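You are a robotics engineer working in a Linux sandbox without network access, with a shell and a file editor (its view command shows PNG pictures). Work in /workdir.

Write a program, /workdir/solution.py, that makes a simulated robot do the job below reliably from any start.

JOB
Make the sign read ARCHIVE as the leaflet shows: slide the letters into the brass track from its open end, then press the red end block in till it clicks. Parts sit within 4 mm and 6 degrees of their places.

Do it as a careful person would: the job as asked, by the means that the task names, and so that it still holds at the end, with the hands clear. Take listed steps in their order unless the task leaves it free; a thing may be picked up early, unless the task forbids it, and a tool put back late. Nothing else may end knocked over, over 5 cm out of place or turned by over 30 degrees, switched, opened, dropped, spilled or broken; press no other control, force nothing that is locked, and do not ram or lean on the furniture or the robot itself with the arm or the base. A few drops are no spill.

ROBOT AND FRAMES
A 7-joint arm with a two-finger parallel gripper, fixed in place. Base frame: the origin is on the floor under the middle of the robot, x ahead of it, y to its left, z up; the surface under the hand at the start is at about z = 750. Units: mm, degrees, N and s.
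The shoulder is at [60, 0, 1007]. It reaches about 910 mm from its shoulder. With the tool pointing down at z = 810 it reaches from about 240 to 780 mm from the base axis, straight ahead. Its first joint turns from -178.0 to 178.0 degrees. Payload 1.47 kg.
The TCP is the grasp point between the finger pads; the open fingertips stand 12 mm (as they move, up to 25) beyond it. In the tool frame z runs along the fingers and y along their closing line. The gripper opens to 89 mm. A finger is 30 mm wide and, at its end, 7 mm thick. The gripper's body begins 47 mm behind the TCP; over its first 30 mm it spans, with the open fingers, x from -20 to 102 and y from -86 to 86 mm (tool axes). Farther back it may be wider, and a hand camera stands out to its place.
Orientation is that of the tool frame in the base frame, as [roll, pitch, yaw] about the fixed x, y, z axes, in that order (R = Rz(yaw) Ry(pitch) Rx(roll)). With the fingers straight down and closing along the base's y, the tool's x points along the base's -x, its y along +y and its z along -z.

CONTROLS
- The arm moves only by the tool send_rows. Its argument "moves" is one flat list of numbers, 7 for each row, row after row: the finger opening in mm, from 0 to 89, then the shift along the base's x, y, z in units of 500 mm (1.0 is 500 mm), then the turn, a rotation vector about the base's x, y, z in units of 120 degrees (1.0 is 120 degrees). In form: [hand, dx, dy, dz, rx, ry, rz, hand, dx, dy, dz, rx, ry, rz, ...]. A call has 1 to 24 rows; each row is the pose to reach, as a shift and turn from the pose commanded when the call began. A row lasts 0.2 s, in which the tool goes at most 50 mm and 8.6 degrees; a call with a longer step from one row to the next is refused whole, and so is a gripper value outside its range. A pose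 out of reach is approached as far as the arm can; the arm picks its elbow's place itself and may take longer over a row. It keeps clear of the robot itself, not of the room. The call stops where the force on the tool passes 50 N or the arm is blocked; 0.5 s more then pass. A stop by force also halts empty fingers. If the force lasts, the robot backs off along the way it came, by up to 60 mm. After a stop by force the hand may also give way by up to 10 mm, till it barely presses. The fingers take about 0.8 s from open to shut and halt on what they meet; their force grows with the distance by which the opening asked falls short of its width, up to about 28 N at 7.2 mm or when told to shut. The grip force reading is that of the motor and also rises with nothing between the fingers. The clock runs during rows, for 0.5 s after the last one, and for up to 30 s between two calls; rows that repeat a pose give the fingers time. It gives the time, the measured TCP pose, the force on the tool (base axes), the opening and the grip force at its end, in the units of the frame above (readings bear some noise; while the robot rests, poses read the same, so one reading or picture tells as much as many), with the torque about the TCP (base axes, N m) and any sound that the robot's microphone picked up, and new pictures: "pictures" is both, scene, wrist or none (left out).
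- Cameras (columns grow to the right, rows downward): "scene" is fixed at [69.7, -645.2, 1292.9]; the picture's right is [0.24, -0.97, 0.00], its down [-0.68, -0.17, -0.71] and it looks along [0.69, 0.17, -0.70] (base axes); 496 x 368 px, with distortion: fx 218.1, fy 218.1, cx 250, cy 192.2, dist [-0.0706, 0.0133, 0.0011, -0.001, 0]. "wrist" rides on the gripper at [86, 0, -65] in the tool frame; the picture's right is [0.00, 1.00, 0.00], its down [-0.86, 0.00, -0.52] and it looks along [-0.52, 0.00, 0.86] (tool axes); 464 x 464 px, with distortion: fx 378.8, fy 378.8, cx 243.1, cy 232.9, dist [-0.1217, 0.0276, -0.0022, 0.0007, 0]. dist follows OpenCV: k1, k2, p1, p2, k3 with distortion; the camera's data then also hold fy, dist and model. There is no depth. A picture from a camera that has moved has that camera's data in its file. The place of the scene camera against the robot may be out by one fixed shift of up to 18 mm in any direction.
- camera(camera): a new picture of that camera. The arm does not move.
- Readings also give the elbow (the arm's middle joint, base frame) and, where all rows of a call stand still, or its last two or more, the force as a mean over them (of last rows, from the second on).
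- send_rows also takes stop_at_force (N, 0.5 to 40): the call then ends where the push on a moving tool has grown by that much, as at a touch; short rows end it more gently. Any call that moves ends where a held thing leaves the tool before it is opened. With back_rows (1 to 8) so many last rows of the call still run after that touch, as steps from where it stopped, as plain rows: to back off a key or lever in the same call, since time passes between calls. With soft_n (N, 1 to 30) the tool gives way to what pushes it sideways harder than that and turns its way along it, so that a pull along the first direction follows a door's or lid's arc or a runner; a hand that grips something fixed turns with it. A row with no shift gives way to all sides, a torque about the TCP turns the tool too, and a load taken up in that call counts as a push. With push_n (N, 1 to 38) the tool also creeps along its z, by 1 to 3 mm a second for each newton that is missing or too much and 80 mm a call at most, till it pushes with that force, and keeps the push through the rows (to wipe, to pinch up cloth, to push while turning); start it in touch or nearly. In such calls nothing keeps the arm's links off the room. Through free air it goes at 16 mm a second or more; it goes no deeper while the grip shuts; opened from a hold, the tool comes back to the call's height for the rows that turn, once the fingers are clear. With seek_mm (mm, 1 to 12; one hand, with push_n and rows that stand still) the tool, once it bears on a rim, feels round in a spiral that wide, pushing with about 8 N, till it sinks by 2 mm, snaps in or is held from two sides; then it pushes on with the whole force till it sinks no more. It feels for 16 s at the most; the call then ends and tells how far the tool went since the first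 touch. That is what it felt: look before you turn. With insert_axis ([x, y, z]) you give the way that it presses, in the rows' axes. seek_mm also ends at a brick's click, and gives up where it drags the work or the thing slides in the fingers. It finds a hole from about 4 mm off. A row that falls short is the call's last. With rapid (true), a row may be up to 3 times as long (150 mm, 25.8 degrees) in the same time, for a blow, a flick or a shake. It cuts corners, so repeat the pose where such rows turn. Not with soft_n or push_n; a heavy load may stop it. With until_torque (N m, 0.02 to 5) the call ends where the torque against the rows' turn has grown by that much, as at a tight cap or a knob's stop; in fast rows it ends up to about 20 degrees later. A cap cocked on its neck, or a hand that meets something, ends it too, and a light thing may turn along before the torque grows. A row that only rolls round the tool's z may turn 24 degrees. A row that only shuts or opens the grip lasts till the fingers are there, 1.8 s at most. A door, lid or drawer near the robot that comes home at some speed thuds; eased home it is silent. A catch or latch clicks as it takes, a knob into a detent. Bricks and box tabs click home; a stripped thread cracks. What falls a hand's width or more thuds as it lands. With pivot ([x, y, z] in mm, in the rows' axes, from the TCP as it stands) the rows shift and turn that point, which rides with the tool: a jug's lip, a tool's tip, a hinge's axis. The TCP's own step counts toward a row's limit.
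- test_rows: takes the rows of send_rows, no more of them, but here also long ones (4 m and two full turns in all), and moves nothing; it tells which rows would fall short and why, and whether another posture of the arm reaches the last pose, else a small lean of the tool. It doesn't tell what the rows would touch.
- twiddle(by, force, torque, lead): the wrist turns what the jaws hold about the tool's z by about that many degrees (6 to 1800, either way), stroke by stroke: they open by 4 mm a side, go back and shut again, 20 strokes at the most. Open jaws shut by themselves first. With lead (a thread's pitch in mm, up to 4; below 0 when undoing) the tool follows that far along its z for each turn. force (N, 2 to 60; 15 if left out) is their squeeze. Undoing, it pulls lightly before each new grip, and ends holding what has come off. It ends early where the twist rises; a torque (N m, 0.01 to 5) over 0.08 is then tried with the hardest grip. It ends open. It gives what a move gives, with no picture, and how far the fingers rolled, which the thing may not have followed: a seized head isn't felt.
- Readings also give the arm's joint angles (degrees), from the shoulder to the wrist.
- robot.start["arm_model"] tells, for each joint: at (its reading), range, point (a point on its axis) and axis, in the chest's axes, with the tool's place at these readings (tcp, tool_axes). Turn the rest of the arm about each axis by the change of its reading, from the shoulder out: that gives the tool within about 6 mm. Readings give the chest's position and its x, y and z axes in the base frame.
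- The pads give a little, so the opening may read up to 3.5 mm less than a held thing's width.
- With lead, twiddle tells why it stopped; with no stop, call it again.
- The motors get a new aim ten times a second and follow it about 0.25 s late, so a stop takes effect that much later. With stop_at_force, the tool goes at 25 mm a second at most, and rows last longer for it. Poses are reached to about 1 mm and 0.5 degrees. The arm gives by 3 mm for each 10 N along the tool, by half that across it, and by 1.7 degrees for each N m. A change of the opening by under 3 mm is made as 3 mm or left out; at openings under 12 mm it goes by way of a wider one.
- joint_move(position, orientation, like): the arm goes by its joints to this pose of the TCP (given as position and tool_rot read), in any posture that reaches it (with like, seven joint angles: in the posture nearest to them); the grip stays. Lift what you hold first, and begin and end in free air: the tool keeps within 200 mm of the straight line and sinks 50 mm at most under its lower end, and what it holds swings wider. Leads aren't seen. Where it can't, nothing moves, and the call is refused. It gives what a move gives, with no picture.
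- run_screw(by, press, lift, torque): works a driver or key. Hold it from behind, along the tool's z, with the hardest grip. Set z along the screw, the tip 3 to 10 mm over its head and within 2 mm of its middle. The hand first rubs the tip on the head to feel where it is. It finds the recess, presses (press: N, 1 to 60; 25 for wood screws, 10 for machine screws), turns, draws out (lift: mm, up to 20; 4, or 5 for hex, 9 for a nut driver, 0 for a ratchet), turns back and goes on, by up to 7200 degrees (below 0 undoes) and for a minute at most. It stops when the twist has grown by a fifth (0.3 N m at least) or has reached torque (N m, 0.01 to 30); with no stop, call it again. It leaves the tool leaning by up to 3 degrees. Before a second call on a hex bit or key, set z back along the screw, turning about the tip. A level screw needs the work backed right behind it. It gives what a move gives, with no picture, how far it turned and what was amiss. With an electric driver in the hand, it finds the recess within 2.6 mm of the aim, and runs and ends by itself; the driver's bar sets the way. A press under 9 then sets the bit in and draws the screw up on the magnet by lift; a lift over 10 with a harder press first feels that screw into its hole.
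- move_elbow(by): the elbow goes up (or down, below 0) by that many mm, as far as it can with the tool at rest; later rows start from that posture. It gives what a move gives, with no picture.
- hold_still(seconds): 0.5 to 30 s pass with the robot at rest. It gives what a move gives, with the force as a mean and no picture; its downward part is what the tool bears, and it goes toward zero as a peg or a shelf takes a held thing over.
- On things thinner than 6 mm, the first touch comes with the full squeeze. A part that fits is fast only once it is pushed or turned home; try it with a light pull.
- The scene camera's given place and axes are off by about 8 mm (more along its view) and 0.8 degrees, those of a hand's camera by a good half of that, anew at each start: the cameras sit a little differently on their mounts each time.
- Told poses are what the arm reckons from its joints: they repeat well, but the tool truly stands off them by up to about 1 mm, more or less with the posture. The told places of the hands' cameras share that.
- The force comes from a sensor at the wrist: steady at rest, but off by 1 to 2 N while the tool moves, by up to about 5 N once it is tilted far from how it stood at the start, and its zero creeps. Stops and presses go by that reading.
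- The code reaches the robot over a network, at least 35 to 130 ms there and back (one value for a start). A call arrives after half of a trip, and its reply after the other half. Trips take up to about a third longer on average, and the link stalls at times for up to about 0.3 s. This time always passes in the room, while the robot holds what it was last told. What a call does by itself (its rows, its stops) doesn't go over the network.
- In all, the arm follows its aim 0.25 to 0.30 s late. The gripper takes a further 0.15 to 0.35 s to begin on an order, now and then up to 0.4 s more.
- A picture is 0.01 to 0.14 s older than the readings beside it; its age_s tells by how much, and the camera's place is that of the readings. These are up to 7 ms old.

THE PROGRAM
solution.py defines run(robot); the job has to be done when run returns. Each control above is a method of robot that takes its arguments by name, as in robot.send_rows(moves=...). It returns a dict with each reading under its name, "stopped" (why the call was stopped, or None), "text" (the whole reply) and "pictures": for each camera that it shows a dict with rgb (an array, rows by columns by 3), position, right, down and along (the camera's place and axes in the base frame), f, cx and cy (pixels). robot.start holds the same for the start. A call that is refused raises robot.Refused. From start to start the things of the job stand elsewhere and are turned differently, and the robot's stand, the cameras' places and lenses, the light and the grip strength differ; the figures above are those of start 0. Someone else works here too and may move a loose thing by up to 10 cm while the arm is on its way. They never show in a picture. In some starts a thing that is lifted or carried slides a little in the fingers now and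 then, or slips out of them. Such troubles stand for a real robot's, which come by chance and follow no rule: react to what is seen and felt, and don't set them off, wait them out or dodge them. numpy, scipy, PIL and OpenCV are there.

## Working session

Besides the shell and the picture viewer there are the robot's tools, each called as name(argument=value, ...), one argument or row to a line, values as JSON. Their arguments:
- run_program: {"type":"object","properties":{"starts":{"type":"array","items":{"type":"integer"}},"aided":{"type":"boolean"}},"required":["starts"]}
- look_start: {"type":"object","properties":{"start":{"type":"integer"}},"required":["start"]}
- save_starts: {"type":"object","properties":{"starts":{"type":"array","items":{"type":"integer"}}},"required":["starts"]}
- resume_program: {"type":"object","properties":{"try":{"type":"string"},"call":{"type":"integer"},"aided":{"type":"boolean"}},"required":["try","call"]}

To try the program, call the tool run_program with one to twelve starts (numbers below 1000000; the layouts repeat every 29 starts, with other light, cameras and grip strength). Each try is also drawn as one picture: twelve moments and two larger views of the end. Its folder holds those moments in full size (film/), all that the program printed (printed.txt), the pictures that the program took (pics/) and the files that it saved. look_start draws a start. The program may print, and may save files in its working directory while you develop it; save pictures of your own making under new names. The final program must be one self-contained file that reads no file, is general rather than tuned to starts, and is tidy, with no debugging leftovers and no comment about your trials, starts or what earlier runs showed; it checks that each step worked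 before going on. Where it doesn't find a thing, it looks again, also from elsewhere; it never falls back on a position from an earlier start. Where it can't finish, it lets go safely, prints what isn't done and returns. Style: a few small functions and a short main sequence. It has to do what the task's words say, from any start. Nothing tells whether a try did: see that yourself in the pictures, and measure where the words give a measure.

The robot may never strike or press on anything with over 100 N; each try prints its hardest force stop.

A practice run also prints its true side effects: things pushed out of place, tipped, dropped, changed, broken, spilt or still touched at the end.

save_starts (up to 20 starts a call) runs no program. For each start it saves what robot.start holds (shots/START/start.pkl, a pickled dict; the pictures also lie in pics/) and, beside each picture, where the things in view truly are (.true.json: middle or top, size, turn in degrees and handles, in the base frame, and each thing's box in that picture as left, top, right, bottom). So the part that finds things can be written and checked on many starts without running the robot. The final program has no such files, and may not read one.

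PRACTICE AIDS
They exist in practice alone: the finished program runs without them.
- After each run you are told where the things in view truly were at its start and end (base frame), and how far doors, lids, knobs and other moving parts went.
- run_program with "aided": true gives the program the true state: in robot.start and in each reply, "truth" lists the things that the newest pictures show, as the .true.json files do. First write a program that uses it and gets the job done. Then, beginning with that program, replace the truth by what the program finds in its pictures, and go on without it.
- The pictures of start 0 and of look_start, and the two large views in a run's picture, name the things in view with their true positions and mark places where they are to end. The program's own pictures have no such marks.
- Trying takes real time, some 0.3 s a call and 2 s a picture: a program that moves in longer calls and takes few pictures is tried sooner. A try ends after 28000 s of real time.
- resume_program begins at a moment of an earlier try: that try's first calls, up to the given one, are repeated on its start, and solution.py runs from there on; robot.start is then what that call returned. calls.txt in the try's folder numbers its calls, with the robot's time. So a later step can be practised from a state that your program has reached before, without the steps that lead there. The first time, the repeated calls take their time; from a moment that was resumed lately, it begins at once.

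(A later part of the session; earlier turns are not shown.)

```bash
cd /workdir; cat src/d_parts.py src/e_arm.py
```

```text
# ---------------------------------------------------------------- finding and reading the parts

RESTING = (0.2, 0.2, 1.5, 0.5, 0.5, 0.1, 50)
UNMOVED = (0.5, 0.5, 3, 3, 3, 1, 50)
LEVEL = (0.2, 0.2, 300, 300, 300, 1, 300)
IN_HAND = (1.5, 1, 1.5, 10, 1, 10, 50)

STROKES = {
    "A": [[(-1, -1), (0, 1), (1, -1)], [(-0.6, -0.4), (0.6, -0.4)]],
    "R": [[(-1, -1), (-1, 1), (0, 1), (0.5, 0.75), (0.5, 0.3), (0, 0), (-1, 0)], [(0, 0), (1, -1)]],
    "C": [[(0.15 + 1.15 * np.cos(a), np.sin(a)) for a in np.radians(np.arange(45, 316, 22.5))]],
    "H": [[(-1, -1), (-1, 1)], [(1, -1), (1, 1)], [(-1, 0), (1, 0)]],
    "I": [[(0, -1), (0, 1)]],
    "V": [[(-1, 1), (0, -1), (1, 1)]],
    "E": [[(1, -1), (-1, -1), (-1, 1), (1, 1)], [(-1, 0), (0.9, 0)]],
    "N": [[(-1, -1), (-1, 1), (1, -1), (1, 1)]],
    "F": [[(-1, -1), (-1, 1), (1, 1)], [(-1, 0.1), (0.9, 0.1)]],
}
FACE_X, FACE_Z = np.meshgrid(np.arange(-15, 15.1, 0.5), np.arange(8, 38.1, 0.5))


@lru_cache(None)
def glyph(letter):
    ink = np.zeros((FACE_X.shape[0] * 4, FACE_X.shape[1] * 4), np.float32)
    for stroke in STROKES[letter]:
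        line = (np.array(stroke) * [WIDTH[letter] / 2 - 6.3, 9.8] + 15.25) * 8
        cv2.polylines(ink, [line.round().astype(np.int32)], False, 1.0, 37)
    return cv2.GaussianBlur(cv2.resize(ink, FACE_X.shape[::-1], interpolation=cv2.INTER_AREA), (0, 0), 1.5)


def read_letter(tile, pictures, bodies):
    """Name the tile and turn its frame to put the letter in front, if a picture shows the letter."""
    readings = []
    on_tile = abs(FACE_X) < tile.width / 2 - 1.5
    for pose in (tile.pose, tile.pose @ turn(z=180)):
        face = apply(pose, np.stack([FACE_X, np.full(FACE_X.shape, -6.2), FACE_Z], -1))
        ink, total = 0.0, 1e-9
        for picture in pictures:
            eye = apply(inv(pose), picture.eye) - [0, -6, 23]
            if -eye[1] > 0.25 * norm(eye) and picture.shows(face[on_tile][::7], bodies).mean() > 0.85:
                grey = sample(picture.smooth, picture.project(face)).mean(2)[on_tile]
                weight = (eye[1] / norm(eye) ** 2) ** 2
                ink, total = ink + weight * (1 - grey / np.percentile(grey, 85)), total + weight
        if np.std(ink / total) > 0.1:
            readings += [(np.corrcoef(ink, glyph(letter)[on_tile])[0, 1] - 0.04 * abs(WIDTH[letter] - tile.width),
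                          letter, pose) for letter in STROKES]
    if readings:
        likeness, letter, pose = max(readings, key=lambda reading: reading[0])
        tile.dbg = sorted([(round(float(r[0]), 2), r[1]) for r in readings])[-2:]  # DBG
        if likeness > 0.68:
            tile.name, tile.width, tile.pose = letter, WIDTH[letter], pose


def match_edges(thing, pictures, bodies, reach):
    """Per picture: the thing's visible edge points and directions, and the edges found near them."""
    points, directions = thing.edges()
    for picture in pictures:
        shown = picture.shows(apply(thing.pose, points), [(thing.pose, thing.boxes), *bodies])
        yield (picture, points[shown], directions[shown], *picture.find_edges(
            apply(thing.pose, points[shown]), directions[shown] @ thing.pose[:3, :3].T, reach))


def edge_votes(thing, pictures, bodies):
    """For each of the thing's axes: how many visible edge points the pictures bear out, and of how many."""
    votes, counts = np.zeros(3), np.zeros(3)
    for picture, points, directions, found, normals, weights in match_edges(thing, pictures, bodies, 2):
        off = ((picture.project(apply(thing.pose, points)) - found) * normals).sum(1)
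        votes += np.sqrt(weights) / (1 + (off * norm(picture.eye - thing.centre) / 400) ** 4) @ directions
        counts += directions.sum(0)
    return votes, counts


def refine(thing, pictures, bodies, stiffness, reaches=(4, 3, 2), frame=np.eye(4)):
    """The thing, fitted to the pictures' edges. Stiffness: along and about the frame's axes, and in width."""
    thing, drift = replace(thing), np.zeros(7)
    for reach in reaches:
        matches = list(match_edges(thing, pictures, bodies, reach))
        pivot = shift(*thing.centre - frame[:3, 3]) @ frame

        def misfit(step):
            pose, stretch = pivot @ nudge(step) @ inv(pivot) @ thing.pose, [1 + step[6] / thing.width, 1, 1]
            return np.concatenate([((picture.project(apply(pose, points * stretch)) - found) * normals).sum(1)
                                   for picture, points, _, found, normals, _ in matches])

        step = robust_step(misfit, np.concatenate([match[-1] for match in matches]), reach / 3, stiffness, drift)
        drift += step
        thing.pose = pivot @ nudge(step) @ inv(pivot) @ thing.pose
        if not thing.name:
            thing.width = float(np.clip(thing.width + step[6], 14, 32))
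    votes, counts = edge_votes(thing, pictures, bodies)
    thing.fit, thing.evidence = np.median(votes / (counts + 3)), (votes - 0.3 * counts).sum()
    thing.dbg2 = votes / (counts + 3)  # DBG
    return thing


def lying_poses(block):
    """How a part is turned when it lies on its side, and on its face."""
    return turn(y=102.5 if block else 90), turn(x=101 if block else 94.8)


def grounded(part, pose):
    """This pose of the part, shifted to rest on the origin."""
    lowest = min(apply(pose, corners(box))[:, 2].min() for box in part.boxes)
    return shift(*-apply(pose, [0, 0, part.height / 2])[:2], -lowest) @ pose


@lru_cache(None)
def resting_shapes(block):
    """The ways a part can rest on the origin, in groups that differ by their yaw alone."""
    rests = zip((turn(), turn(x=180), *lying_poses(block)), (180, 180, 360, 360))
    parts = [Part(turn(), WIDTH[BLOCK], BLOCK)] if block else [Part(turn(), width) for width in (15, 23.5, 28.5)]
    return [(part, np.array([turn(z=yaw) @ grounded(part, rest) for yaw in range(0, span, 10)]))
            for part, (rest, span) in product(parts, rests)]


def guess_poses(spot, pictures, block):
    """For each way of resting near this spot of a surface, the best match, with its score."""
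    offsets = plan_grid(*[np.arange(-12, 12.1, 2)] * 2, 0).reshape(-1, 3)
    guesses = []
    for part, poses in resting_shapes(block):
        points, directions = part.edges(6)
        poses = shift(*spot) @ poses
        score = 0.0
        for picture in pictures:
            eyes = apply_all(inv(poses), picture.eye[None])
            pixels, tangent = picture.tangents(apply_all(poses, points), directions @ poses[:, :3, :3].transpose(0, 2, 1))
            length = abs(tangent) * ~hidden(points, eyes, part.boxes) * norm(picture.eye - spot)
            moves = picture.project(spot + [0, 0, 20] + offsets) - picture.project(spot + [0, 0, 20])
            cell = [1, picture.grain.shape[1]]
            index = (pixels.round().astype(int) @ cell)[:, None] + (moves.round().astype(int) @ cell)[:, None]
            expected = (length * np.exp(-2j * np.angle(tangent))).astype(np.complex64)
            score += (picture.grain.take(index, mode="clip") @ expected[..., None])[..., 0].real - 0.2 * length.sum(1)[:, None]
        yaw, offset = np.unravel_index(np.argmax(score), score.shape)
        guesses.append((score.max(), Part(shift(*offsets[offset]) @ poses[yaw], part.width, part.name)))
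    return guesses


def best_views(pictures, spot, most):
    """The nearest pictures that show all of what stands at this spot."""
    room = spot + corners(((-14, -14, 0), (14, 14, 38)))
    return sorted((p for p in pictures if p.shows(room).all()), key=lambda p: norm(p.eye - spot))[:most]


def paleness(tile, pictures):
    """Blue over red of the tile's bright parts: near 1 for ivory, less for wood and brass."""
    inside = (apply(tile.pose, tile.edges(6)[0]) + tile.centre) / 2
    red, _, blue = np.percentile(np.vstack([sample(p.smooth, p.project(inside)) for p in pictures]), 65, axis=0)
    return blue / (red + 1)


def part_at(spot, pictures, bench, block):
    """The tile or block that explains the edges at this spot, or None."""
    near, bodies = best_views(pictures, np.r_[spot[:2], bench.ground(spot)], 6), bench.bodies()
    if len(near) < 2:
        return None
    levels = set(bench.ground(spot + corners(((-10, -10, 0), (10, 10, 0)))))
    guesses = sorted((guess for level in levels for guess in guess_poses(np.r_[spot[:2], level], near[:5], block)),
                     key=lambda guess: -guess[0])
    part = max((refine(part, near, bodies, RESTING[:6] + (50 if block else 0.3,), (4, 3, 3, 2))
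                for _, part in guesses[:4]), key=lambda part: part.evidence)
    if not block:
        read_letter(part, pictures, bodies)
    log("cand", apply(inv(bench.board), part.centre).round(), part.name, round(part.width, 1), "up", part.pose[2, :3], "fit", part.dbg2, round(part.evidence), len(near), "pale %.2f" % paleness(part, near), getattr(part, "dbg", ""))  # DBG
    if part.name:
        return part if part.fit > 0.35 else None
    return part if part.fit > 0.5 and part.evidence > 60 and paleness(part, near) > 0.6 else None


def colour_maps(picture):
    """How ivory, how red and how blue each pixel is."""
    red, green, blue = np.moveaxis(np.log(picture.smooth + 8), -1, 0)
    ivory = cv2.morphologyEx(picture.smooth.min(2), cv2.MORPH_CLOSE, np.ones((9, 9))) / 255
    return np.dstack([ivory, np.clip(red - green - 1.5 * abs(green - blue), 0, 0.8), blue - red])


def agreed_colours(pictures, grid):
    """The colour values that most pictures reach at these points; 0 where under two of them see."""
    stack = np.sort([np.where(picture.shows(grid)[..., None], sample(colour_maps(picture), picture.project(grid)), np.inf)
                     for picture in pictures], 0)
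    count = np.isfinite(stack).sum(0)
    return np.float32(np.where(count > 1, np.take_along_axis(stack, count[None] // 4, 0)[0], 0))


def desk_grid(bench, z):
    return apply(bench.board, plan_grid(np.arange(-510, 511, 3), np.arange(-330, 160, 3), z))


def likely_spots(pictures, bench, block):
    """Places where the pictures agree on a small patch of the part's colour above the surface."""
    grid = desk_grid(bench, 0)
    grid[..., 2] = bench.ground(grid)
    strength = 0.0
    for height in (18,) if block else (15, 27, 40):
        plan = agreed_colours(pictures, grid + [0, 0, height])[..., int(block)].copy()
        plan -= cv2.morphologyEx(plan, cv2.MORPH_OPEN, np.ones((17, 17)))
        strength = np.maximum(strength, cv2.GaussianBlur(plan, (0, 0), 2) - cv2.GaussianBlur(plan, (0, 0), 8))
    strength = cv2.GaussianBlur(strength, (0, 0), 1.5)
    peaks = (strength == maximum_filter(strength, 9)) & (strength > 0.06)
    return grid[peaks][np.argsort(-strength[peaks])][:30]


def find_clutter(pictures, bench):
    """Boxes round the blue folders that lie beside the board."""
    grid = desk_grid(bench, FOLDER_TOP)
    count, labels = cv2.connectedComponents(np.uint8(agreed_colours(pictures, grid)[..., 2] > 0.7))
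    patches = [np.float32(grid[labels == label][:, :2]) for label in range(1, count)]
    outlines = [cv2.minAreaRect(patch) for patch in patches if len(patch) > 300]
    return [(shift(*middle) @ turn(z=yaw), (((-a / 2 - 3, -b / 2 - 3, DESK), (a / 2 + 3, b / 2 + 3, FOLDER_TOP)),))
            for middle, (a, b), yaw in outlines]


def admit(part, bench):
    """Add a part to the bench, unless it is known already or would lie inside something else."""
    points = apply(part.pose, np.vstack([part.edges()[0], [0, 0, part.height / 2]]))
    depth = max(-box_distance(apply(inv(pose), points), box).min()
                for pose, boxes in replace(bench, clutter=[]).bodies() for box in boxes)
    if depth < 4.1 and part.name not in bench.placed + [other.name for other in bench.loose if other.name]:
        bench.loose.append(part)


def find_parts(pictures, bench):
    """Add the loose parts that these pictures show to the bench."""
    found = [part_at(spot, pictures, bench, block)
             for block in (False, True) for spot in likely_spots(pictures, bench, block)]
    for part in sorted(filter(None, found), key=lambda part: (not part.name, -part.evidence)):
        admit(part, bench)
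    log("PARTS", [(p.name, round(p.width), p.centre.round().astype(int).tolist(), round(float(p.pose[2, 2]), 1)) for p in bench.loose])  # DBG


@dataclass
class Sign:
    """The plinth and its brass track, as a thing to fit to pictures."""
    pose: np.ndarray
    fit: float = 0.0
    evidence: float = 0.0
    name, width, boxes = "sign", 229, SIGN

    @property
    def centre(self):
        return apply(self.pose, [POCKET_START, 0, TRACK_TOP])

    @staticmethod
    @lru_cache(None)
    def edges(spacing=3):
        pocket = (POCKET_START, -9.7, TRACK_FLOOR), (POCKET_END, 9.7, TRACK_TOP)
        lips = (CLOSED_END, -6.7, TRACK_FLOOR), (POCKET_START - 4, 6.7, TRACK_TOP)
        rims = []
        for box in (PLINTH, RAIL, END_STOP, pocket, lips):
            points, directions = creases((box,), spacing)
            closed = (directions[:, 0] > 0) | (abs(points[:, 0]) > 100)
            rims.append(np.c_[points, directions][closed & (points[:, 2] == box[1][2])])
        return np.hsplit(np.vstack(rims), 2)


def search_sign(pictures, bench):
    """The sign's best pose anywhere near its last one."""
    points, directions = Sign.edges(16)
    offsets = plan_grid(*[np.arange(-114, 115, 3)] * 2, 0).reshape(-1, 1, 3)
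    guesses = []
    for yaw in np.arange(-45, 46, 1.5):
        pose, score = bench.track @ turn(z=yaw), 0.0
        for picture in best_views(pictures, apply(bench.track, [0, 0, MAT_TOP]), 6):
            pixels, tangent = picture.tangents(apply(pose, points) + offsets, directions @ pose[:3, :3].T)
            score += picture.alignment(pixels, tangent).sum(1)
        guesses.append((score.max(), Sign(shift(*offsets[score.argmax(), 0]) @ pose)))
    return max((refine(sign, pictures, [], LEVEL, (6, 4, 3, 2)) for _, sign in sorted(guesses, key=lambda g: -g[0])[:4]),
               key=lambda sign: sign.evidence)


# ---------------------------------------------------------------- the arm

def pose_of(reading):
    pose = shift(*reading["position"])
    pose[:3, :3] = Rotation.from_euler("xyz", reading["tool_rot"], degrees=True).as_matrix()
    return pose


class Kinematics:
    """The arm's chain of joints; works on many postures at once."""

    def __init__(self, start):
        model, chest = start["arm_model"], np.array(start["chest axes"])
        self.zero, self.limits, self.tool = np.array(model["at"]), np.array(model["range"]), pose_of(start)
        self.points = model["point"] @ chest + start["chest position"]
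        self.axes = model["axis"] @ chest
        self.axes /= norm(self.axes, axis=1, keepdims=True)

    def forward(self, postures):
        """The tool's poses, and each joint's place and axis."""
        chain = np.tile(np.eye(4), (len(postures), 1, 1))
        joint, points, axes = chain.copy(), [], []
        for point, axis, angles in zip(self.points, self.axes, (postures - self.zero).T):
            points.append(chain[:, :3, :3] @ point + chain[:, :3, 3])
            axes.append(chain[:, :3, :3] @ axis)
            joint[:, :3, :3] = Rotation.from_rotvec(np.outer(angles, axis), degrees=True).as_matrix()
            joint[:, :3, 3] = point - joint[:, :3, :3] @ point
            chain = chain @ joint
        return chain @ self.tool, np.stack(points, 1), np.stack(axes, 1)

    def solve(self, goals):
        """Elbow-up postures for these poses, and which of them get there with room to spare."""
        goals = np.reshape(goals, (-1, 4, 4))
        postures = np.tile([0.0, 20, 0, 100, 0, 60, 0], (len(goals), 1))
        postures[:, 0] = bearing((goals[:, :3, 3] - 250 * goals[:, :3, 2] - self.points[0]).T)
        roll = inv(self.forward(postures)[0]) @ goals
        postures[:, 6] = bearing((roll[:, 1, 0] - roll[:, 0, 1], roll[:, 0, 0] + roll[:, 1, 1]))
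        ease = np.array([1, 1, 0.15, 1, 1, 1, 1])
        for _ in range(25):
            tool, points, axes = self.forward(postures)
            twist = Rotation.from_matrix(goals[:, :3, :3] @ tool[:, :3, :3].transpose(0, 2, 1)).as_rotvec()
            error = np.hstack([(goals - tool)[:, :3, 3] / 300, twist])
            effect = np.concatenate([np.cross(axes, tool[:, None, :3, 3] - points) / 300, axes], 2) * ease[:, None]
            damped = effect.transpose(0, 2, 1) @ effect + 0.002 * np.eye(6)
            step = (effect @ np.linalg.solve(damped, error[..., None]))[..., 0] * ease
            postures += np.degrees(step / np.maximum(1, abs(step).max(1, keepdims=True) / 0.3))
        postures[:, 6] = (postures[:, 6] + 180) % 360 - 180
        within = ((postures > self.limits[:, 0] + 6) & (postures < self.limits[:, 1] - 6)).all(1)
        return postures, within & (norm(error, axis=1) < 0.003) & (postures[:, 3] > 33)


class Arm:
    """The robot's controls in terms of poses, with its newest reading and its load (a part and its grasp)."""

    def __init__(self, robot):
        self.robot, self.reading = robot, robot.start
        self.kinematics = Kinematics(robot.start)
        self.mount = np.eye(4)
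        self.grip = min(self.opening, 89.0)
        self.load = None
        self.heard_click = False

    @property
    def pose(self):
        return pose_of(self.reading)

    @property
    def posture(self):
        return np.array(self.reading["joint angles"])

    @property
    def opening(self):
        return self.reading["gripper_width"]

    @property
    def force(self):
        return np.array(self.reading.get("mean force") or self.reading["contact_force"])

    def send(self, steps, **options):
        """Run rows given as shifts and turns from the present aim; True if nothing stopped them."""
        rows = np.c_[np.full(len(steps), self.grip), np.divide(steps, [500] * 3 + [120] * 3)]
        self.reading = self.robot.send_rows(moves=rows.ravel().tolist(), **options)
        log("send", np.round(steps[-1], 1), len(steps), options, brief(self.reading))  # DBG
        self.heard_click |= bool(re.search(r"heard:.*(snap|click)", self.reading["text"]))
        return not self.reading["stopped"]

    def move(self, goal, pace=40.0, **options):
        """Go straight to a pose at `pace` mm a row; True if nothing stopped the move."""
        way = np.r_[(goal - self.pose)[:3, 3], rotvec(goal @ inv(self.pose))]
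        rows = max(norm(way[:3]) / pace, norm(way[3:]) / 8, 1)
        calls = int(np.ceil(rows / 23))
        shares = np.minimum(np.arange(1, np.ceil(rows / calls) + 2) / np.ceil(rows / calls), 1) / calls
        return all(self.send(np.outer(shares, way), **options) for _ in range(calls))

    def swing(self, goal, posture):
        """Go by the joints; True if the tool got there."""
        angles = Rotation.from_matrix(goal[:3, :3]).as_euler("xyz", degrees=True)
        try:
            self.reading = self.robot.joint_move(position=goal[:3, 3].tolist(), orientation=angles.tolist(),
                                                 like=posture.tolist())
            log("swing", posture.round(), "dq", abs(posture - self.posture).max().round(), brief(self.reading))  # DBG
        except self.robot.Refused:
            log("REFUSED", sys.exc_info()[1], self.posture.round(), posture.round(), goal[:3, 3])  # DBG
            return False
        if self.reading["stopped"]:
            raise Trouble("the arm was stopped on its way")
        return apart(self.pose, goal) < 6

        self.grip = opening
        self.send(np.zeros((3, 6)))

    def look(self):
        reply = self.robot.camera(camera="wrist")
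        keep(reply, self)  # DBG
        return Picture(reply["pictures"]["wrist"], self.pose, self.opening, self.mount)
```

```bash
cd /workdir; cat src/f_travel.py src/z_main.py
```

```text
# ---------------------------------------------------------------- moving about without touching

CRUISE = 895
HAND_BODY = [((-22, -62, -77), (22, 62, -47)), ((-42, -60, -150), (42, 60, -77)),
             ((22, -26, -110), (104, 26, -47)), ((-46, -46, -290), (46, 46, -150))]


@lru_cache(None)
def hand_points(opening):
    """Points over the fingers, the gripper's body, the camera and the wrist, in the tool frame."""
    fingers = finger_boxes(opening)
    return np.vstack([corners(box) for box in fingers + HAND_BODY] + [creases((box,), 7)[0] for box in fingers[::4]]
                     + [creases((box,), 20)[0] for box in fingers[1::4] + fingers[2::4] + HAND_BODY[:3]])


def gaps(points, bench, but=None):
    """Each point's distance from the desk, from the leaflet's slope behind the board and from all bodies."""
    _, y, z = np.moveaxis(apply(inv(bench.board), points), -1, 0)
    gap = np.minimum(z - DESK, 0.89 * (BOARD[1][1] + 6 - y) + 0.45 * (z - DESK))
    low = z < DESK + 125
    near = gap[low]
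    for pose, boxes in bench.bodies(but):
        local = apply(inv(pose), points[low])
        near = np.minimum.reduce([near] + [box_distance(local, box) for box in boxes])
    gap[low] = near
    return gap


def clearance(poses, opening, bench, but=None):
    return gaps(apply_all(np.reshape(poses, (-1, 4, 4)), hand_points(round(opening))), bench, but).min(1)


def links_clear(arm, bench, postures):
    joints = arm.kinematics.forward(postures)[1]
    return gaps(np.linspace(joints[:, 3], joints[:, 5], 6, axis=1), bench).min(1) > 75


def reachable(arm, bench, poses):
    postures, solved = arm.kinematics.solve(poses)
    return solved & links_clear(arm, bench, postures)


def over(arm, bench, pose):
    """A pose at cruising height over this one, drawn in toward the robot where the reach needs it."""
    inward = -pose[:2, 3] / norm(pose[:2, 3])
    poses = np.array([shift(*inward * by, max(CRUISE - pose[2, 3], 0)) @ pose for by in (0, 12, 25, 40, 60)])
    return poses[np.argmax(reachable(arm, bench, poses))]


def swing_is_clear(arm, bench, first, last):
    """Whether the joints' straight way keeps the hand, and what it may hold, off everything."""
    postures = np.linspace(first, last, 30)
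    poses = arm.kinematics.forward(postures)[0]
    places = poses[:, :3, 3]
    direct = norm(places - np.linspace(places[0], places[-1], 30), axis=1).max() < 170
    level = places[:, 2].min() > min(places[0, 2], places[-1, 2]) - 30
    load = gaps(apply_all(poses, corners(((-20, -15, 25), (20, 15, 50)))), bench).min() > 8
    return (direct and level and load and clearance(poses, arm.opening, bench).min() > 12
            and links_clear(arm, bench, postures).all())


def home_pose(bench):
    return bench.board @ shift(0, -90, 950) @ turn(z=-90) @ DOWN


def rise(arm, bench):
    if arm.pose[2, 3] < CRUISE - 5:
        arm.move(over(arm, bench, arm.pose), 25)


def feel(arm, goal, pace, force):
    """Go straight toward a pose; True if the hand met something. A stop counts only if its force lasts at rest."""
    way, idle = (goal - arm.pose)[:3, 3], arm.force
    step = np.r_[1.2 * way / (norm(way) + 1e-6), 0, 0, 0]
    for _ in range(8):
        if arm.move(goal, pace, stop_at_force=force):
            return False
        for steps in (1, 2):
            arm.send([step] * 3)
            if norm(arm.force - idle) > 1.8:
                arm.send([-steps * step] * 2)
                return True
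    return True


def approach(arm, goal, force=6):
    """Go straight to a pose where nothing should be in the way, and come back if something is."""
    start = arm.pose
    if feel(arm, goal, 5, force) and apart(arm.pose, goal) > 3:
        arm.move(start, 15)
        raise Trouble("the hand met something on its way")


def eased(pose, share):
    """A pose higher up and toward the wrist, with this share of the hand's lean taken out."""
    axis = np.cross(pose[:3, 2], [0, 0, -1])
    lean = np.degrees(np.arctan2(norm(axis), -pose[2, 2]))
    easier = turn(*share * lean * axis / (norm(axis) + 1e-9)) @ pose
    easier[:3, 3] = *(pose[:2, 3] - 120 * share * pose[:2, 2]), CRUISE + 70
    return easier


def travel(arm, bench, goal):
    """Go up to cruising height, across by the joints, and down to the goal."""
    rise(arm, bench)
    stops = np.array([over(arm, bench, goal), home_pose(bench)]
                     + [eased(pose, share) for share in (0.5, 1, 0) for pose in (arm.pose, goal)])
    postures, solved = arm.kinematics.solve(stops)
    between = np.flatnonzero(solved[1:] & solved[0]) + 1
    for route in ([*via, 0] for count in range(4) for via in permutations(between, count)):
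        legs = zip([arm.posture, *postures[route]], postures[route])
        if (solved[0] and all(swing_is_clear(arm, bench, *leg) for leg in legs)
                and all(arm.swing(stops[stop], postures[stop]) for stop in route)):
            if len(route) > 1: log("ROUTE", route)  # DBG
            return approach(arm, goal) if apart(arm.pose, goal) > 4 else None
    raise Trouble("the arm has no clear way")


# ---------------------------------------------------------------- looking

def view_pose(target, heading, dip, distance):
    """The tool's pose when its camera looks at the target with this heading and dip."""
    return shift(*target) @ turn(z=heading) @ turn(y=dip - 59) @ DOWN @ shift(0.517 * distance - 86, 0, 65 - 0.856 * distance)


def look_at(arm, bench, target, heading, dip, distance):
    """A picture of the target from as nearly that side as the arm can get."""
    options = sorted(product(range(-160, 161, 16), (0, 10, 20), (0, 50)), key=lambda o: abs(o[0]) + 2.2 * o[1] + o[2] / 4)
    poses = np.array([view_pose(target, heading + aside, dip - lower, distance + 3 * lower + farther)
                      for aside, lower, farther in options])
    for pose in poses[reachable(arm, bench, poses)]:
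        if clearance(pose, 89, bench)[0] > 25 and reachable(arm, bench, over(arm, bench, pose))[0]:
            travel(arm, bench, pose)
            return arm.look()
    raise Trouble("no place to look from")


def open_up(arm, bench):
    rise(arm, bench)
    if arm.grip < 88:
        arm.set_grip(89)


def find_board(arm):
    """Turn the wrist camera round where the hand is; failing that, from higher up and to both sides."""
    pictures, start = [], arm.pose
    for aside, higher in ((0, 0), (0, 50), (-35, 50), (35, 50)):
        place = turn(z=aside) @ shift(z=higher) @ start
        poses = np.array([place @ turn(z=roll) for roll in range(0, 360, 60)])
        postures, solved = arm.kinematics.solve(poses)
        for index in np.argsort(-postures[:, 6] * np.sign(arm.posture[6])):
            if solved[index] and arm.swing(poses[index], postures[index]):
                pictures.append(arm.look())
        match, board = locate_board(pictures)
        log("BOARD", match, board if board is None else board[:2, 3])  # DBG
        if match > 0.6:
            return Bench(board, board)
    raise Trouble("the parts board was not found")


def survey(arm, bench, spread=0):
    """Pictures of the board and the desk round it from four sides; `spread` looks farther out."""
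    open_up(arm, bench)
    rounds = ((0, 62, 12, (-330, -130, 70, 270)), (-90, 75, -18, (270, 90, -90, -270)),
              (180, 62, 12, (-270, -70, 130, 330)), (90, 55, 42, (270, 90, -90, -270)))
    yaw = bearing(bench.board[:, 0])
    return [look_at(arm, bench, apply(bench.board, [x * (1 + 0.25 * spread), y - 90 * spread, BOARD_TOP]),
                    yaw + heading + 20 * spread, dip, 300)
            for heading, dip, y, stations in rounds for x in stations]


def take_stock(pictures, bench):
    """Work out afresh where the sign and all loose parts are."""
    tiles = [(part.pose, part.boxes) for part in map(bench.slot, bench.placed)]
    sign = refine(Sign(bench.track), pictures, tiles, LEVEL)
    log("SIGN", sign.dbg2, (inv(bench.board) @ sign.pose)[:3, 3], rotvec(inv(bench.board) @ sign.pose))  # DBG
    if sign.fit < 0.35:
        sign = search_sign(pictures, bench)
    if sign.fit < 0.35:
        raise Trouble("the brass track was not found")
    bench.track, bench.loose, bench.clutter = sign.pose, [], find_clutter(pictures, bench) or bench.clutter
    find_parts(pictures, bench)
    dump("stock", len(pictures), bench.board, bench.track, bench.placed)  # DBG


def inspect(arm, bench, part):
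    """Look at both faces of a part from close by, and note it anew if it is there."""
    open_up(arm, bench)
    facing = bearing(part.pose[:, 1] if abs(part.pose[2, 1]) < 0.7 else part.pose[:, 0])
    pictures = [look_at(arm, bench, part.centre, facing + aside, 52, 215) for aside in (25, 155, 270)]
    bench.loose = [other for other in bench.loose if other is not part]
    seen = part_at(part.centre, pictures, bench, part.name == BLOCK)
    if seen:
        admit(seen, bench)
    else:
        find_parts(pictures, bench)


def read_the_rest(arm, bench):
    for tile in [part for part in bench.loose if not part.name]:
        inspect(arm, bench, tile)


def look_round(arm, bench, spread):
    """Take stock again, with a close look at the last place of each part that has gone missing."""
    before = bench.loose
    take_stock(survey(arm, bench) + (survey(arm, bench, spread) if spread else []), bench)
    read_the_rest(arm, bench)
    for part in before:
        if not any(norm(other.centre - part.centre) < 15 or part.name and other.name == part.name for other in bench.loose):
            inspect(arm, bench, part)


def get_bearings(arm, bench):
    """Calibrate the camera on the mat and find all parts."""
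    pictures = []
    for spread in (0, 0.5):
        pictures += survey(arm, bench, spread)
        bench.board, agreeing = calibrate(pictures, bench.board, arm.mount)
        log("CAL", agreeing, arm.mount[:3, 3], rotvec(arm.mount), bench.board[:2, 3])  # DBG
        if agreeing > 0.5:
            bench.track = bench.board
            take_stock(pictures, bench)
            return read_the_rest(arm, bench)
    raise Trouble("the green mat was not found")


# ---------------------------------------------------------------- the job

def seek(bench, name):
    """The part of this name, or else the tile with a hidden letter that is most likely to be it."""
    unread = [part for part in bench.loose if not part.name and name != BLOCK and abs(part.width - WIDTH[name]) < 3]
    choice = [part for part in bench.loose if part.name == name] or unread
    if not choice:
        raise Trouble("the part is not in sight")
    return min(choice, key=lambda part: abs(part.width - WIDTH[name]))


def advance(arm, bench, name):
    """Put the part in its place, or first stand it on the desk where it can be taken the right way."""
    part = seek(bench, name)
    if not (part.name and bench.in_track(part)):
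        grasp = pick_up(arm, bench, part)
        flip = pocket_pose(arm, bench, part, grasp)
        if flip is None:
            return stand_aside(arm, bench, part, grasp)
        set_in_pocket(arm, bench, part, grasp, flip)
    if name == BLOCK:
        press_home(arm, bench)
    else:
        slide_home(arm, bench, name)
    bench.placed.append(name)


def empty_hand(arm, bench):
    if arm.load and holds(arm, arm.load[1]):
        stand_aside(arm, bench, *arm.load)
    arm.load = None


def fit_part(arm, bench, name):
    """Work on one part until it is in place; after each setback, look at the whole desk again."""
    setbacks = 0
    for _ in range(12):
        try:
            log("STEP", name, time.process_time())  # DBG
            advance(arm, bench, name)
        except Trouble as trouble:
            print(f"{name}: {trouble}; looking again")
            log("TROUBLE", name, trouble)  # DBG
            empty_hand(arm, bench)
            look_round(arm, bench, (0, 1, -0.5, 1.6)[setbacks % 4])
            setbacks += 1
            if setbacks > 3: break  # DBG
        if name in bench.placed:
            return
    raise Trouble(f"{name} could not be put in place")


def is_seen(slot, pictures, bench):
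    """Whether the pictures show the part in its place in the sign."""
    if slot.name == BLOCK:
        seen = refine(slot, pictures, bench.bodies(slot), UNMOVED)
        log("CHECK", seen.dbg2, seen.centre - slot.centre)  # DBG
        return seen.fit > 0.2 and apart(seen.pose, slot.pose) < 4
    tiles = [Part(slot.pose @ shift(along), slot.width) for along in (-3, -1.5, 0, 1.5, 3)]
    for tile in tiles:
        read_letter(tile, pictures, [])
    return any(tile.name == slot.name for tile in tiles)


def check_sign(arm, bench):
    """Look at the sign from the front; the parts that are not seen in their places."""
    open_up(arm, bench)
    pictures = [look_at(arm, bench, apply(bench.track, [x, 0, 800]), bearing(bench.track[:, 1]) + 0.4 * x, 45, 250)
                for x in (-60, 10, 80)]
    see_track(pictures, bench)
    return [name for name in bench.placed if not is_seen(bench.slot(name), pictures, bench)]


def clear_off(arm, bench):
    """Leave the hand empty and above the desk."""
    try:
        empty_hand(arm, bench)
        travel(arm, bench, home_pose(bench))
    except (Trouble, arm.robot.Refused):
        if arm.load:
            touch_down(arm, arm.pose[2, 3] - DESK)
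            let_go(arm, arm.opening + 16)
        rise(arm, bench)


def run(robot):
    arm, bench, undone = Arm(robot), None, [*WORD, BLOCK]
    try:
        bench = find_board(arm)
        get_bearings(arm, bench)
        while undone:
            fit_part(arm, bench, undone[0])
            undone.pop(0)
        undone = check_sign(arm, bench)
    except (Trouble, robot.Refused) as trouble:
        print(f"Stopped: {trouble}")
    if bench:
        clear_off(arm, bench)
    print("Not in place: " + ", ".join(undone) if undone else f"The sign reads {WORD} and the end block is home.")
```

```bash
cd /workdir; cat src/g_handle.py
```

```text
# ---------------------------------------------------------------- picking up and putting down

STANDOFF = 50


@dataclass
class Grasp:
    """A way to hold a part: the tool's pose in the part's frame and the width between the fingers.

    `rest` is the most nearly upright way in which the hand can then put the part on a level surface.
    """
    tool: np.ndarray
    span: float
    rest: np.ndarray

    @property
    def fits_pocket(self):
        return abs(self.tool[1, 1]) > 0.99 and self.tool[2, 2] < -0.85


@lru_cache(None)
def grips(width, block):
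    """For each pair of faces: their distance, tool poses that grip them, and the share of them gripped."""
    foot, body = part_boxes(width, block)
    height, found = body[1][2], []
    for closing, face, span in ((turn(z=90), foot if block else body, width), (turn(), body, 2 * body[1][1]),
                                (turn(x=90), body, height)):
        rolls = [shift(z=height / 2) @ closing @ turn(y=roll) @ turn(z=flip)
                 for roll, flip in product(range(0, 360, 10), (0, 180))]
        offsets = [shift(aside, 0, depth - fingertip(span)) for aside, depth in product(range(-12, 13, 3), range(-9, 13))]
        tools = (np.array(rolls)[:, None] @ offsets).reshape(-1, 4, 4)
        pad = (-15, -99, -15), (15, 99, fingertip(span))
        counts = np.where(abs(closing[:3, 1]) > 0.5, 1, 9)
        patches = face[0] + np.subtract(face[1], face[0]) * (np.indices(counts).reshape(3, -1).T + 0.5) / counts
        share = np.clip(0.5 - box_distance(apply_all(inv(tools), patches), pad) / 3, 0, 1).mean(1)
        off_foot = span > 13 or box_distance(apply_all(inv(tools), creases((foot,), 6)[0]), pad).min(1) > 2.5
        sound = (share > 0.25) & off_foot
        found.append((span, tools[sound], share[sound]))
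    return found


def lean_cost(tools, span):
    """What it costs to lean the hand so over a surface at height 0; infinite where it would touch."""
    points = np.vstack([corners(box) for box in finger_boxes(span) + HAND_BODY])
    heights = tools[:, 2, :3] @ points.T + tools[:, 2, 3:]
    room = (heights - np.where(points[:, 2] < -30, 9, 0)).min(1)
    lean = np.degrees(np.arccos(np.clip(-tools[:, 2, 2], -1, 1)))
    cost = 0.008 * lean ** 2 + 4 * np.maximum(3.5 - room, 0)
    return np.where((room > 1.8) & (lean < 72) & (abs(tools[:, 2, 1]) < 0.5), cost, np.inf)


def grasp_options(part):
    """Grasps and their costs, cheapest first: broad, steep ones from which the part can be stood up."""
    block, options = part.name == BLOCK, []
    tip = 24 if block else 8
    rests = [(0, turn()), (25, turn(x=tip)), (25, turn(x=-tip))]
    rests += [(120, pose @ flip) for pose in lying_poses(block)[block:] for flip in (turn(), turn(z=180))]
    rests = [(extra, grounded(part, pose)) for extra, pose in rests]
    for span, tools, share in grips(round(part.width), block):
        putting = np.array([extra + lean_cost(pose @ tools, span) for extra, pose in rests])
        aside = abs(apply_all(inv(tools), np.array([[0, 0, part.height / 2]]))[:, 0, 0])
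        cost = (1.3 * lean_cost(grounded(part, part.pose) @ tools, span) + putting.min(0)
                + 14 / np.minimum(share, 0.6) + 10 * share + 0.5 * aside)
        options += [(cost[i], Grasp(tools[i], span, rests[putting[:, i].argmin()][1]))
                    for i in np.flatnonzero(np.isfinite(cost))]
    return sorted(((cost + 100 * (not grasp.fits_pocket), grasp) for cost, grasp in options), key=lambda o: o[0])


def plan_grasp(arm, bench, part):
    """The best grasp that is free and within reach, and the opening to come in with."""
    options, best = grasp_options(part), (np.inf, None, None)
    while options and options[0][0] < best[0]:
        batch, options = options[:200], options[200:]
        tools = part.pose @ np.array([grasp.tool for _, grasp in batch])
        usable = reachable(arm, bench, tools) & reachable(arm, bench, tools @ shift(z=-STANDOFF))
        for (cost, grasp), tool in compress(zip(batch, tools), usable):
            if cost >= best[0] or clearance(tool, grasp.span, bench, part)[0] < 1.5:
                continue
            cost += 100 * (grasp.fits_pocket and bool(part.name) and pocket_pose(arm, bench, part, grasp) is None)
            way_in = [tool @ shift(z=-back) for back in (0, 12, 25, STANDOFF)]
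            for spare, extra in ((22, 0), (14, 8), (8, 30), (5, 120)):
                room = clearance(shift(z=2) @ way_in, grasp.span + spare, bench, part).min()
                total = cost + extra + 12 * max(3.8 - room, 0)
                if room > 1 and total < best[0]:
                    best = total, grasp, grasp.span + spare
    if best[1] is None:
        raise Trouble("no grasp is free and within reach")
    log("GRASP", part.name, round(best[0]), "span", best[1].span, "open", best[2], "tool in part", best[1].tool[:3, 1:].T.ravel(), "lean", np.degrees(np.arccos([-(part.pose @ best[1].tool)[2, 2], -(best[1].rest @ best[1].tool)[2, 2]*.99999, best[1].rest[2, 2]])).round())  # DBG
    return best[1:]


def pocket_pose(arm, bench, part, grasp):
    """How the part is turned in the track's frame when this grasp sets it in the pocket, or None."""
    flips = [turn()] if part.name != BLOCK else [turn(z=180 * (grasp.tool[0, 0] < 0))]
    for flip in flips if part.name and grasp.fits_pocket else []:
        tool = bench.in_pocket(part.name).pose @ flip @ grasp.tool
        way_in = np.array([shift(z=up) @ tool for up in (0, 20, 60)])
        if clearance(way_in, grasp.span + 10, bench, part).min() > 2 and reachable(arm, bench, way_in).all():
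            return flip
    return None


def holds(arm, grasp):
    return grasp.span - 4.5 < arm.opening < grasp.span + 2.5


def check_hold(arm, grasp):
    if not holds(arm, grasp):
        raise Trouble("the part is not in the fingers")


def see_part(arm, bench, part):
    """The part as a new picture shows it, if it is still in its place."""
    seen = refine(part, [arm.look()], bench.bodies(part), UNMOVED, (5, 4, 3, 2))
    log("PRE", seen.dbg2, round(seen.evidence), seen.centre - part.centre, rotvec(seen.pose @ inv(part.pose)))  # DBG
    dump("pre", seen.pose, seen.width, seen.name)  # DBG
    if seen.fit < 0.3 or norm(seen.centre - part.centre) > 4:
        raise Trouble("the part is not where it was")
    return seen


def pick_up(arm, bench, part):
    """Take the part from the desk; its grasp."""
    grasp, opening = plan_grasp(arm, bench, part)
    standoff = part.pose @ grasp.tool @ shift(z=-STANDOFF)
    open_up(arm, bench)
    travel(arm, bench, over(arm, bench, standoff))
    arm.set_grip(opening)
    approach(arm, standoff)
    seen = see_part(arm, bench, part)
    approach(arm, seen.pose @ grasp.tool, 5)
    arm.set_grip(max(grasp.span - 9, 0))
    hold = inv(seen.pose) @ arm.pose
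    hold[:3, 3] += grasp.tool[:3, 1] * ((grasp.tool - hold)[:3, 3] @ grasp.tool[:3, 1])
    hold[:3, :3] = grasp.tool[:3, :3]
    grasp = replace(grasp, tool=hold)
    if not holds(arm, grasp):
        let_go(arm, opening)
        raise Trouble("the fingers missed the part")
    bench.loose.remove(part)
    arm.load = part, grasp
    arm.move(shift(z=12) @ arm.pose @ shift(z=-8), 6)
    arm.move(shift(z=12) @ standoff, 12)
    rise(arm, bench)
    check_hold(arm, grasp)
    return grasp


def let_go(arm, opening):
    """Open the fingers and draw them back off the part."""
    arm.set_grip(min(opening, 89))
    arm.load = None
    arm.move(arm.pose @ shift(z=-STANDOFF), 10)


def slipped_poses(picture, held):
    """The held part's likeliest poses if it has slid or turned between the fingers."""
    pad = picture.tool @ shift(z=15)
    slips = np.array(list(product(range(-9, 10), range(-6, 15), range(-24, 25, 3))))
    poses = np.array([pad @ shift(x, 0, z) @ turn(y=angle) for x, z, angle in slips]) @ inv(pad) @ held.pose
    points, directions = held.edges()
    across = abs(directions @ (inv(held.pose) @ pad)[:3, 1])
    pixels, tangent = picture.tangents(apply_all(poses, points), directions @ poses[:, :3, :3].transpose(0, 2, 1))
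    shown = ~hidden(points, apply_all(inv(poses), picture.eye[None]), held.boxes)
    score = ((picture.alignment(pixels, tangent) - 0.3) * shown) @ (0.2 + across) / across.sum()
    return poses[np.argsort(abs(slips) @ [0.012, 0.008, 0.005] - score)[:6]]


def see_hold(arm, picture, part, grasp):
    """The grasp as the picture shows it. A part's place along the fingers is taken over only if it clearly slipped."""
    check_hold(arm, grasp)
    held = replace(part, pose=picture.tool @ inv(grasp.tool))

    def slip(fit):
        """How far the fit lies down from the held part, how far aside of it, and how much it is turned."""
        moved = fit.centre - held.centre
        return np.array([abs(moved[2]), norm(moved[:2]), norm(rotvec(fit.pose @ inv(held.pose)))])

    def merit(fit):
        votes, counts = edge_votes(fit, [picture], [])
        return (votes / (counts + 3)) @ (0.2 + abs(grasp.tool[:3, 1])) - slip(fit) @ [0.015, 0.04, 0.025]

    sunk = [picture.tool @ shift(*-by * picture.tool[2, :3] * [1, 0, 1]) @ inv(grasp.tool) for by in range(0, 13, 2)]
    fits = [refine(replace(part, pose=pose), [picture], [], IN_HAND, (4, 3, 2), picture.tool)
            for pose in (*sunk, *slipped_poses(picture, held))]
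    best = max(fits, key=merit)
    for f in {fits[0], best}: log("HOLD", f is best, f.dbg2, round(merit(f), 2), (f.centre - held.centre) @ picture.tool[:3, :3], rotvec(inv(picture.tool) @ f.pose @ grasp.tool)[1].round(1))  # DBG
    dump("hold", best.pose, best.width, best.name, held.pose)  # DBG
    if (slip(best) < [2, 2.5, 3]).all():
        return replace(grasp, tool=grasp.tool @ shift(y=(held.centre - best.centre) @ picture.tool[:3, 1]))
    return replace(grasp, tool=inv(best.pose) @ picture.tool)


def free_place(arm, bench, grasp):
    """A pose for the held part on the bare desk before the board from which it is easy to take again."""
    spots = apply(bench.board, plan_grid(np.arange(-300, 301, 50), (-150, -200), DESK)).reshape(-1, 3)
    places = np.array([shift(*spot) @ turn(z=yaw) @ grasp.rest for spot in spots for yaw in range(0, 360, 20)])
    tools = places @ grasp.tool
    postures, _ = arm.kinematics.solve(tools)
    low, high = arm.kinematics.limits.T
    strain = np.maximum(40 - np.minimum(postures - low, high - postures), 0).sum(1) + np.maximum(30 - abs(postures[:, 5]), 0)
    crowding = sum(np.maximum(130 - norm(places[:, :3, 3] - other.centre, axis=1), 0) for other in bench.loose)
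    reach = norm(places[:, :2, 3] - arm.kinematics.points[0, :2], axis=1)
    cost = 2 * strain + 2 * crowding + 0.3 * abs(reach - 490) + 0.05 * norm((tools - arm.pose)[:, :2, 3], axis=1)
    for index in np.argsort(cost):
        tool = tools[index]
        way = np.array([tool, tool @ shift(z=-STANDOFF), shift(z=40) @ tool, shift(z=CRUISE - tool[2, 3]) @ tool])
        if reachable(arm, bench, way).all() and clearance(shift(z=10) @ way, grasp.span + 16, bench).min() > 6:
            return places[index]
    raise Trouble("no free place on the desk")


def touch_down(arm, depth, force=3):
    """Lower the hand slowly, by `depth` at most; True if it touched."""
    return feel(arm, shift(z=-depth) @ arm.pose, 1.2, force)


def stand_aside(arm, bench, part, grasp):
    """Put the held part on the bare desk, upright if the grasp allows it, and look at it there."""
    place = free_place(arm, bench, grasp)
    travel(arm, bench, shift(z=30) @ place @ grasp.tool)
    grasp = see_hold(arm, arm.look(), part, grasp)
    if not feel(arm, shift(z=8) @ place @ grasp.tool, 4, 4):
        touch_down(arm, 20)
    log("PUT", (arm.pose - place @ grasp.tool)[:3, 3])  # DBG
    let_go(arm, grasp.span + 16)
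    inspect(arm, bench, replace(part, pose=place))


# ---------------------------------------------------------------- loading the track

def see_track(pictures, bench, bodies=()):
    tiles = [(part.pose, part.boxes) for part in bench.loose + list(map(bench.slot, bench.placed))]
    sign = refine(Sign(bench.track), pictures, [*tiles, *bodies], LEVEL, (6, 4, 3, 2))
    log("TRACK", sign.dbg2, (inv(bench.board) @ sign.pose @ shift(91))[:3, 3], rotvec(inv(bench.board) @ sign.pose))  # DBG
    if sign.fit < 0.3:
        raise Trouble("the track is not where it was")
    bench.track = sign.pose


def aim(arm, point, target):
    """Bring a point of the tool frame as near to the target as the arm's steps allow."""
    for gain in (1, 0.7, 0.5, 0.5):
        error = target - apply(arm.pose, point)
        if abs(error[:2]).max() < 0.55:
            break
        arm.send([np.r_[gain * error, 0, 0, 0]] * 2)


def find_pocket(arm, bench, seated, grasp, force):
    """Lower the held part at spots round the tool's seated pose until its foot sinks below the rim."""
    foot, rim = inv(grasp.tool)[:3, 3], TRACK_TOP - TRACK_FLOOR + 0.8
    for offset in ((0, 0), (0, 0.8), (0, -0.8), (1, 0), (-1, 0), (1, 0.8), (-1, -0.8), (1, -0.8), (-1, 0.8),
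                   (2, 0), (-2, 0), (0, 1.6), (0, -1.6), (0, 0)):
        goal = shift(*bench.track[:3, :3] @ [*offset, rim + 3]) @ seated
        arm.move(goal, 5)
        aim(arm, foot, apply(goal, foot))
        touch_down(arm, rim + 8, force)
        check_hold(arm, grasp)
        height = (arm.pose - seated)[2, 3]
        log("SEAT", offset, (apply(arm.pose, foot) - apply(seated, foot)) @ bench.track[:3, :3], arm.force)  # DBG
        # A foot that holds against a light pull has gone in as well.
        if height < rim - 3.4 or feel(arm, shift(z=4) @ arm.pose, 0.7, 2.5):
            touch_down(arm, 5)
            return
        rim = max(rim, height)
    raise Trouble("the part does not go into the pocket")


def set_in_pocket(arm, bench, part, grasp, flip):
    """Lower the held part into the pocket at the track's open end and let go of it."""
    def hover(height):
        return shift(z=height) @ bench.in_pocket(part.name).pose @ flip @ grasp.tool

    travel(arm, bench, shift(z=CRUISE - hover(0)[2, 3]) @ shift(*-45 * hover(0)[:2, 0]) @ hover(0))
    pictures = [arm.look()]
    grasp = see_hold(arm, pictures[0], part, grasp)
    arm.move(shift(z=CRUISE - hover(0)[2, 3]) @ hover(0), 20)
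    approach(arm, hover(18))
    pictures.append(arm.look())
    grasp = see_hold(arm, pictures[1], part, grasp)
    see_track(pictures, bench, [(pictures[1].tool @ inv(grasp.tool), part.boxes)])
    find_pocket(arm, bench, hover(0), grasp, 8 if part.name == BLOCK else 3)
    let_go(arm, grasp.span + 10)


def pusher(arm, bench, x, tips):
    """The pose that has the shut fingers' middle at x along the track and their tips at that height."""
    heading = 180 * (arm.pose[:3, 0] @ bench.track[:3, 0] > 0)
    return bench.track @ shift(x, 0, tips + fingertip(0)) @ turn(z=heading) @ DOWN


def slide_home(arm, bench, letter):
    """Push the tile from the pocket along the track until it meets its neighbour."""
    def behind(x, higher=0):
        return pusher(arm, bench, x + 15, TRACK_TOP + 4 + higher)

    home = apply(inv(bench.track), bench.slot(letter).centre)[0] + WIDTH[letter] / 2
    travel(arm, bench, over(arm, bench, behind(POCKET_END + 4)))
    arm.set_grip(0)
    approach(arm, behind(POCKET_END + 4))
    arm.move(behind(home + 4), 4, stop_at_force=3)
    for force in (2.5, 4, 6):
        met = not arm.move(behind(home - 3), 0.5, stop_at_force=force)
        short = (arm.pose - behind(home))[:3, 3] @ bench.track[:3, 0]
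        log("SLID", letter, met, round(short, 1))  # DBG
        arm.move(behind(home + short + 4), 4)
        if short < 3.5:
            break
    rise(arm, bench)
    if not met or short >= 3.5:
        raise Trouble("the tile did not slide home")


def press_home(arm, bench):
    """Press the end block down with the shut fingers, giving way to side forces, until it clicks."""
    above = pusher(arm, bench, POCKET_START + 18.5, TRACK_FLOOR + 36)
    travel(arm, bench, over(arm, bench, above))
    arm.set_grip(0)
    approach(arm, above)
    idle = arm.force
    if touch_down(arm, 16):
        for _ in range(30):
            push = arm.force - idle
            if push[2] > 44 or arm.heard_click:
                break
            arm.send([np.r_[np.clip(0.15 * push[:2], -1, 1), -2 if push[2] < 38 else -1, 0, 0, 0]] * 2)
        if arm.heard_click:
            arm.send([[0, 0, -1.5, 0, 0, 0]] * 3)
    log("PRESSED", arm.heard_click, arm.force - idle, arm.pose[2, 3] - 24.4 - 24 - TRACK_FLOOR)  # DBG
    arm.send(np.outer(np.arange(1, 13), [0, 0, 4, 0, 0, 0]))
    if not arm.heard_click:
        raise Trouble("the end block did not click")
```

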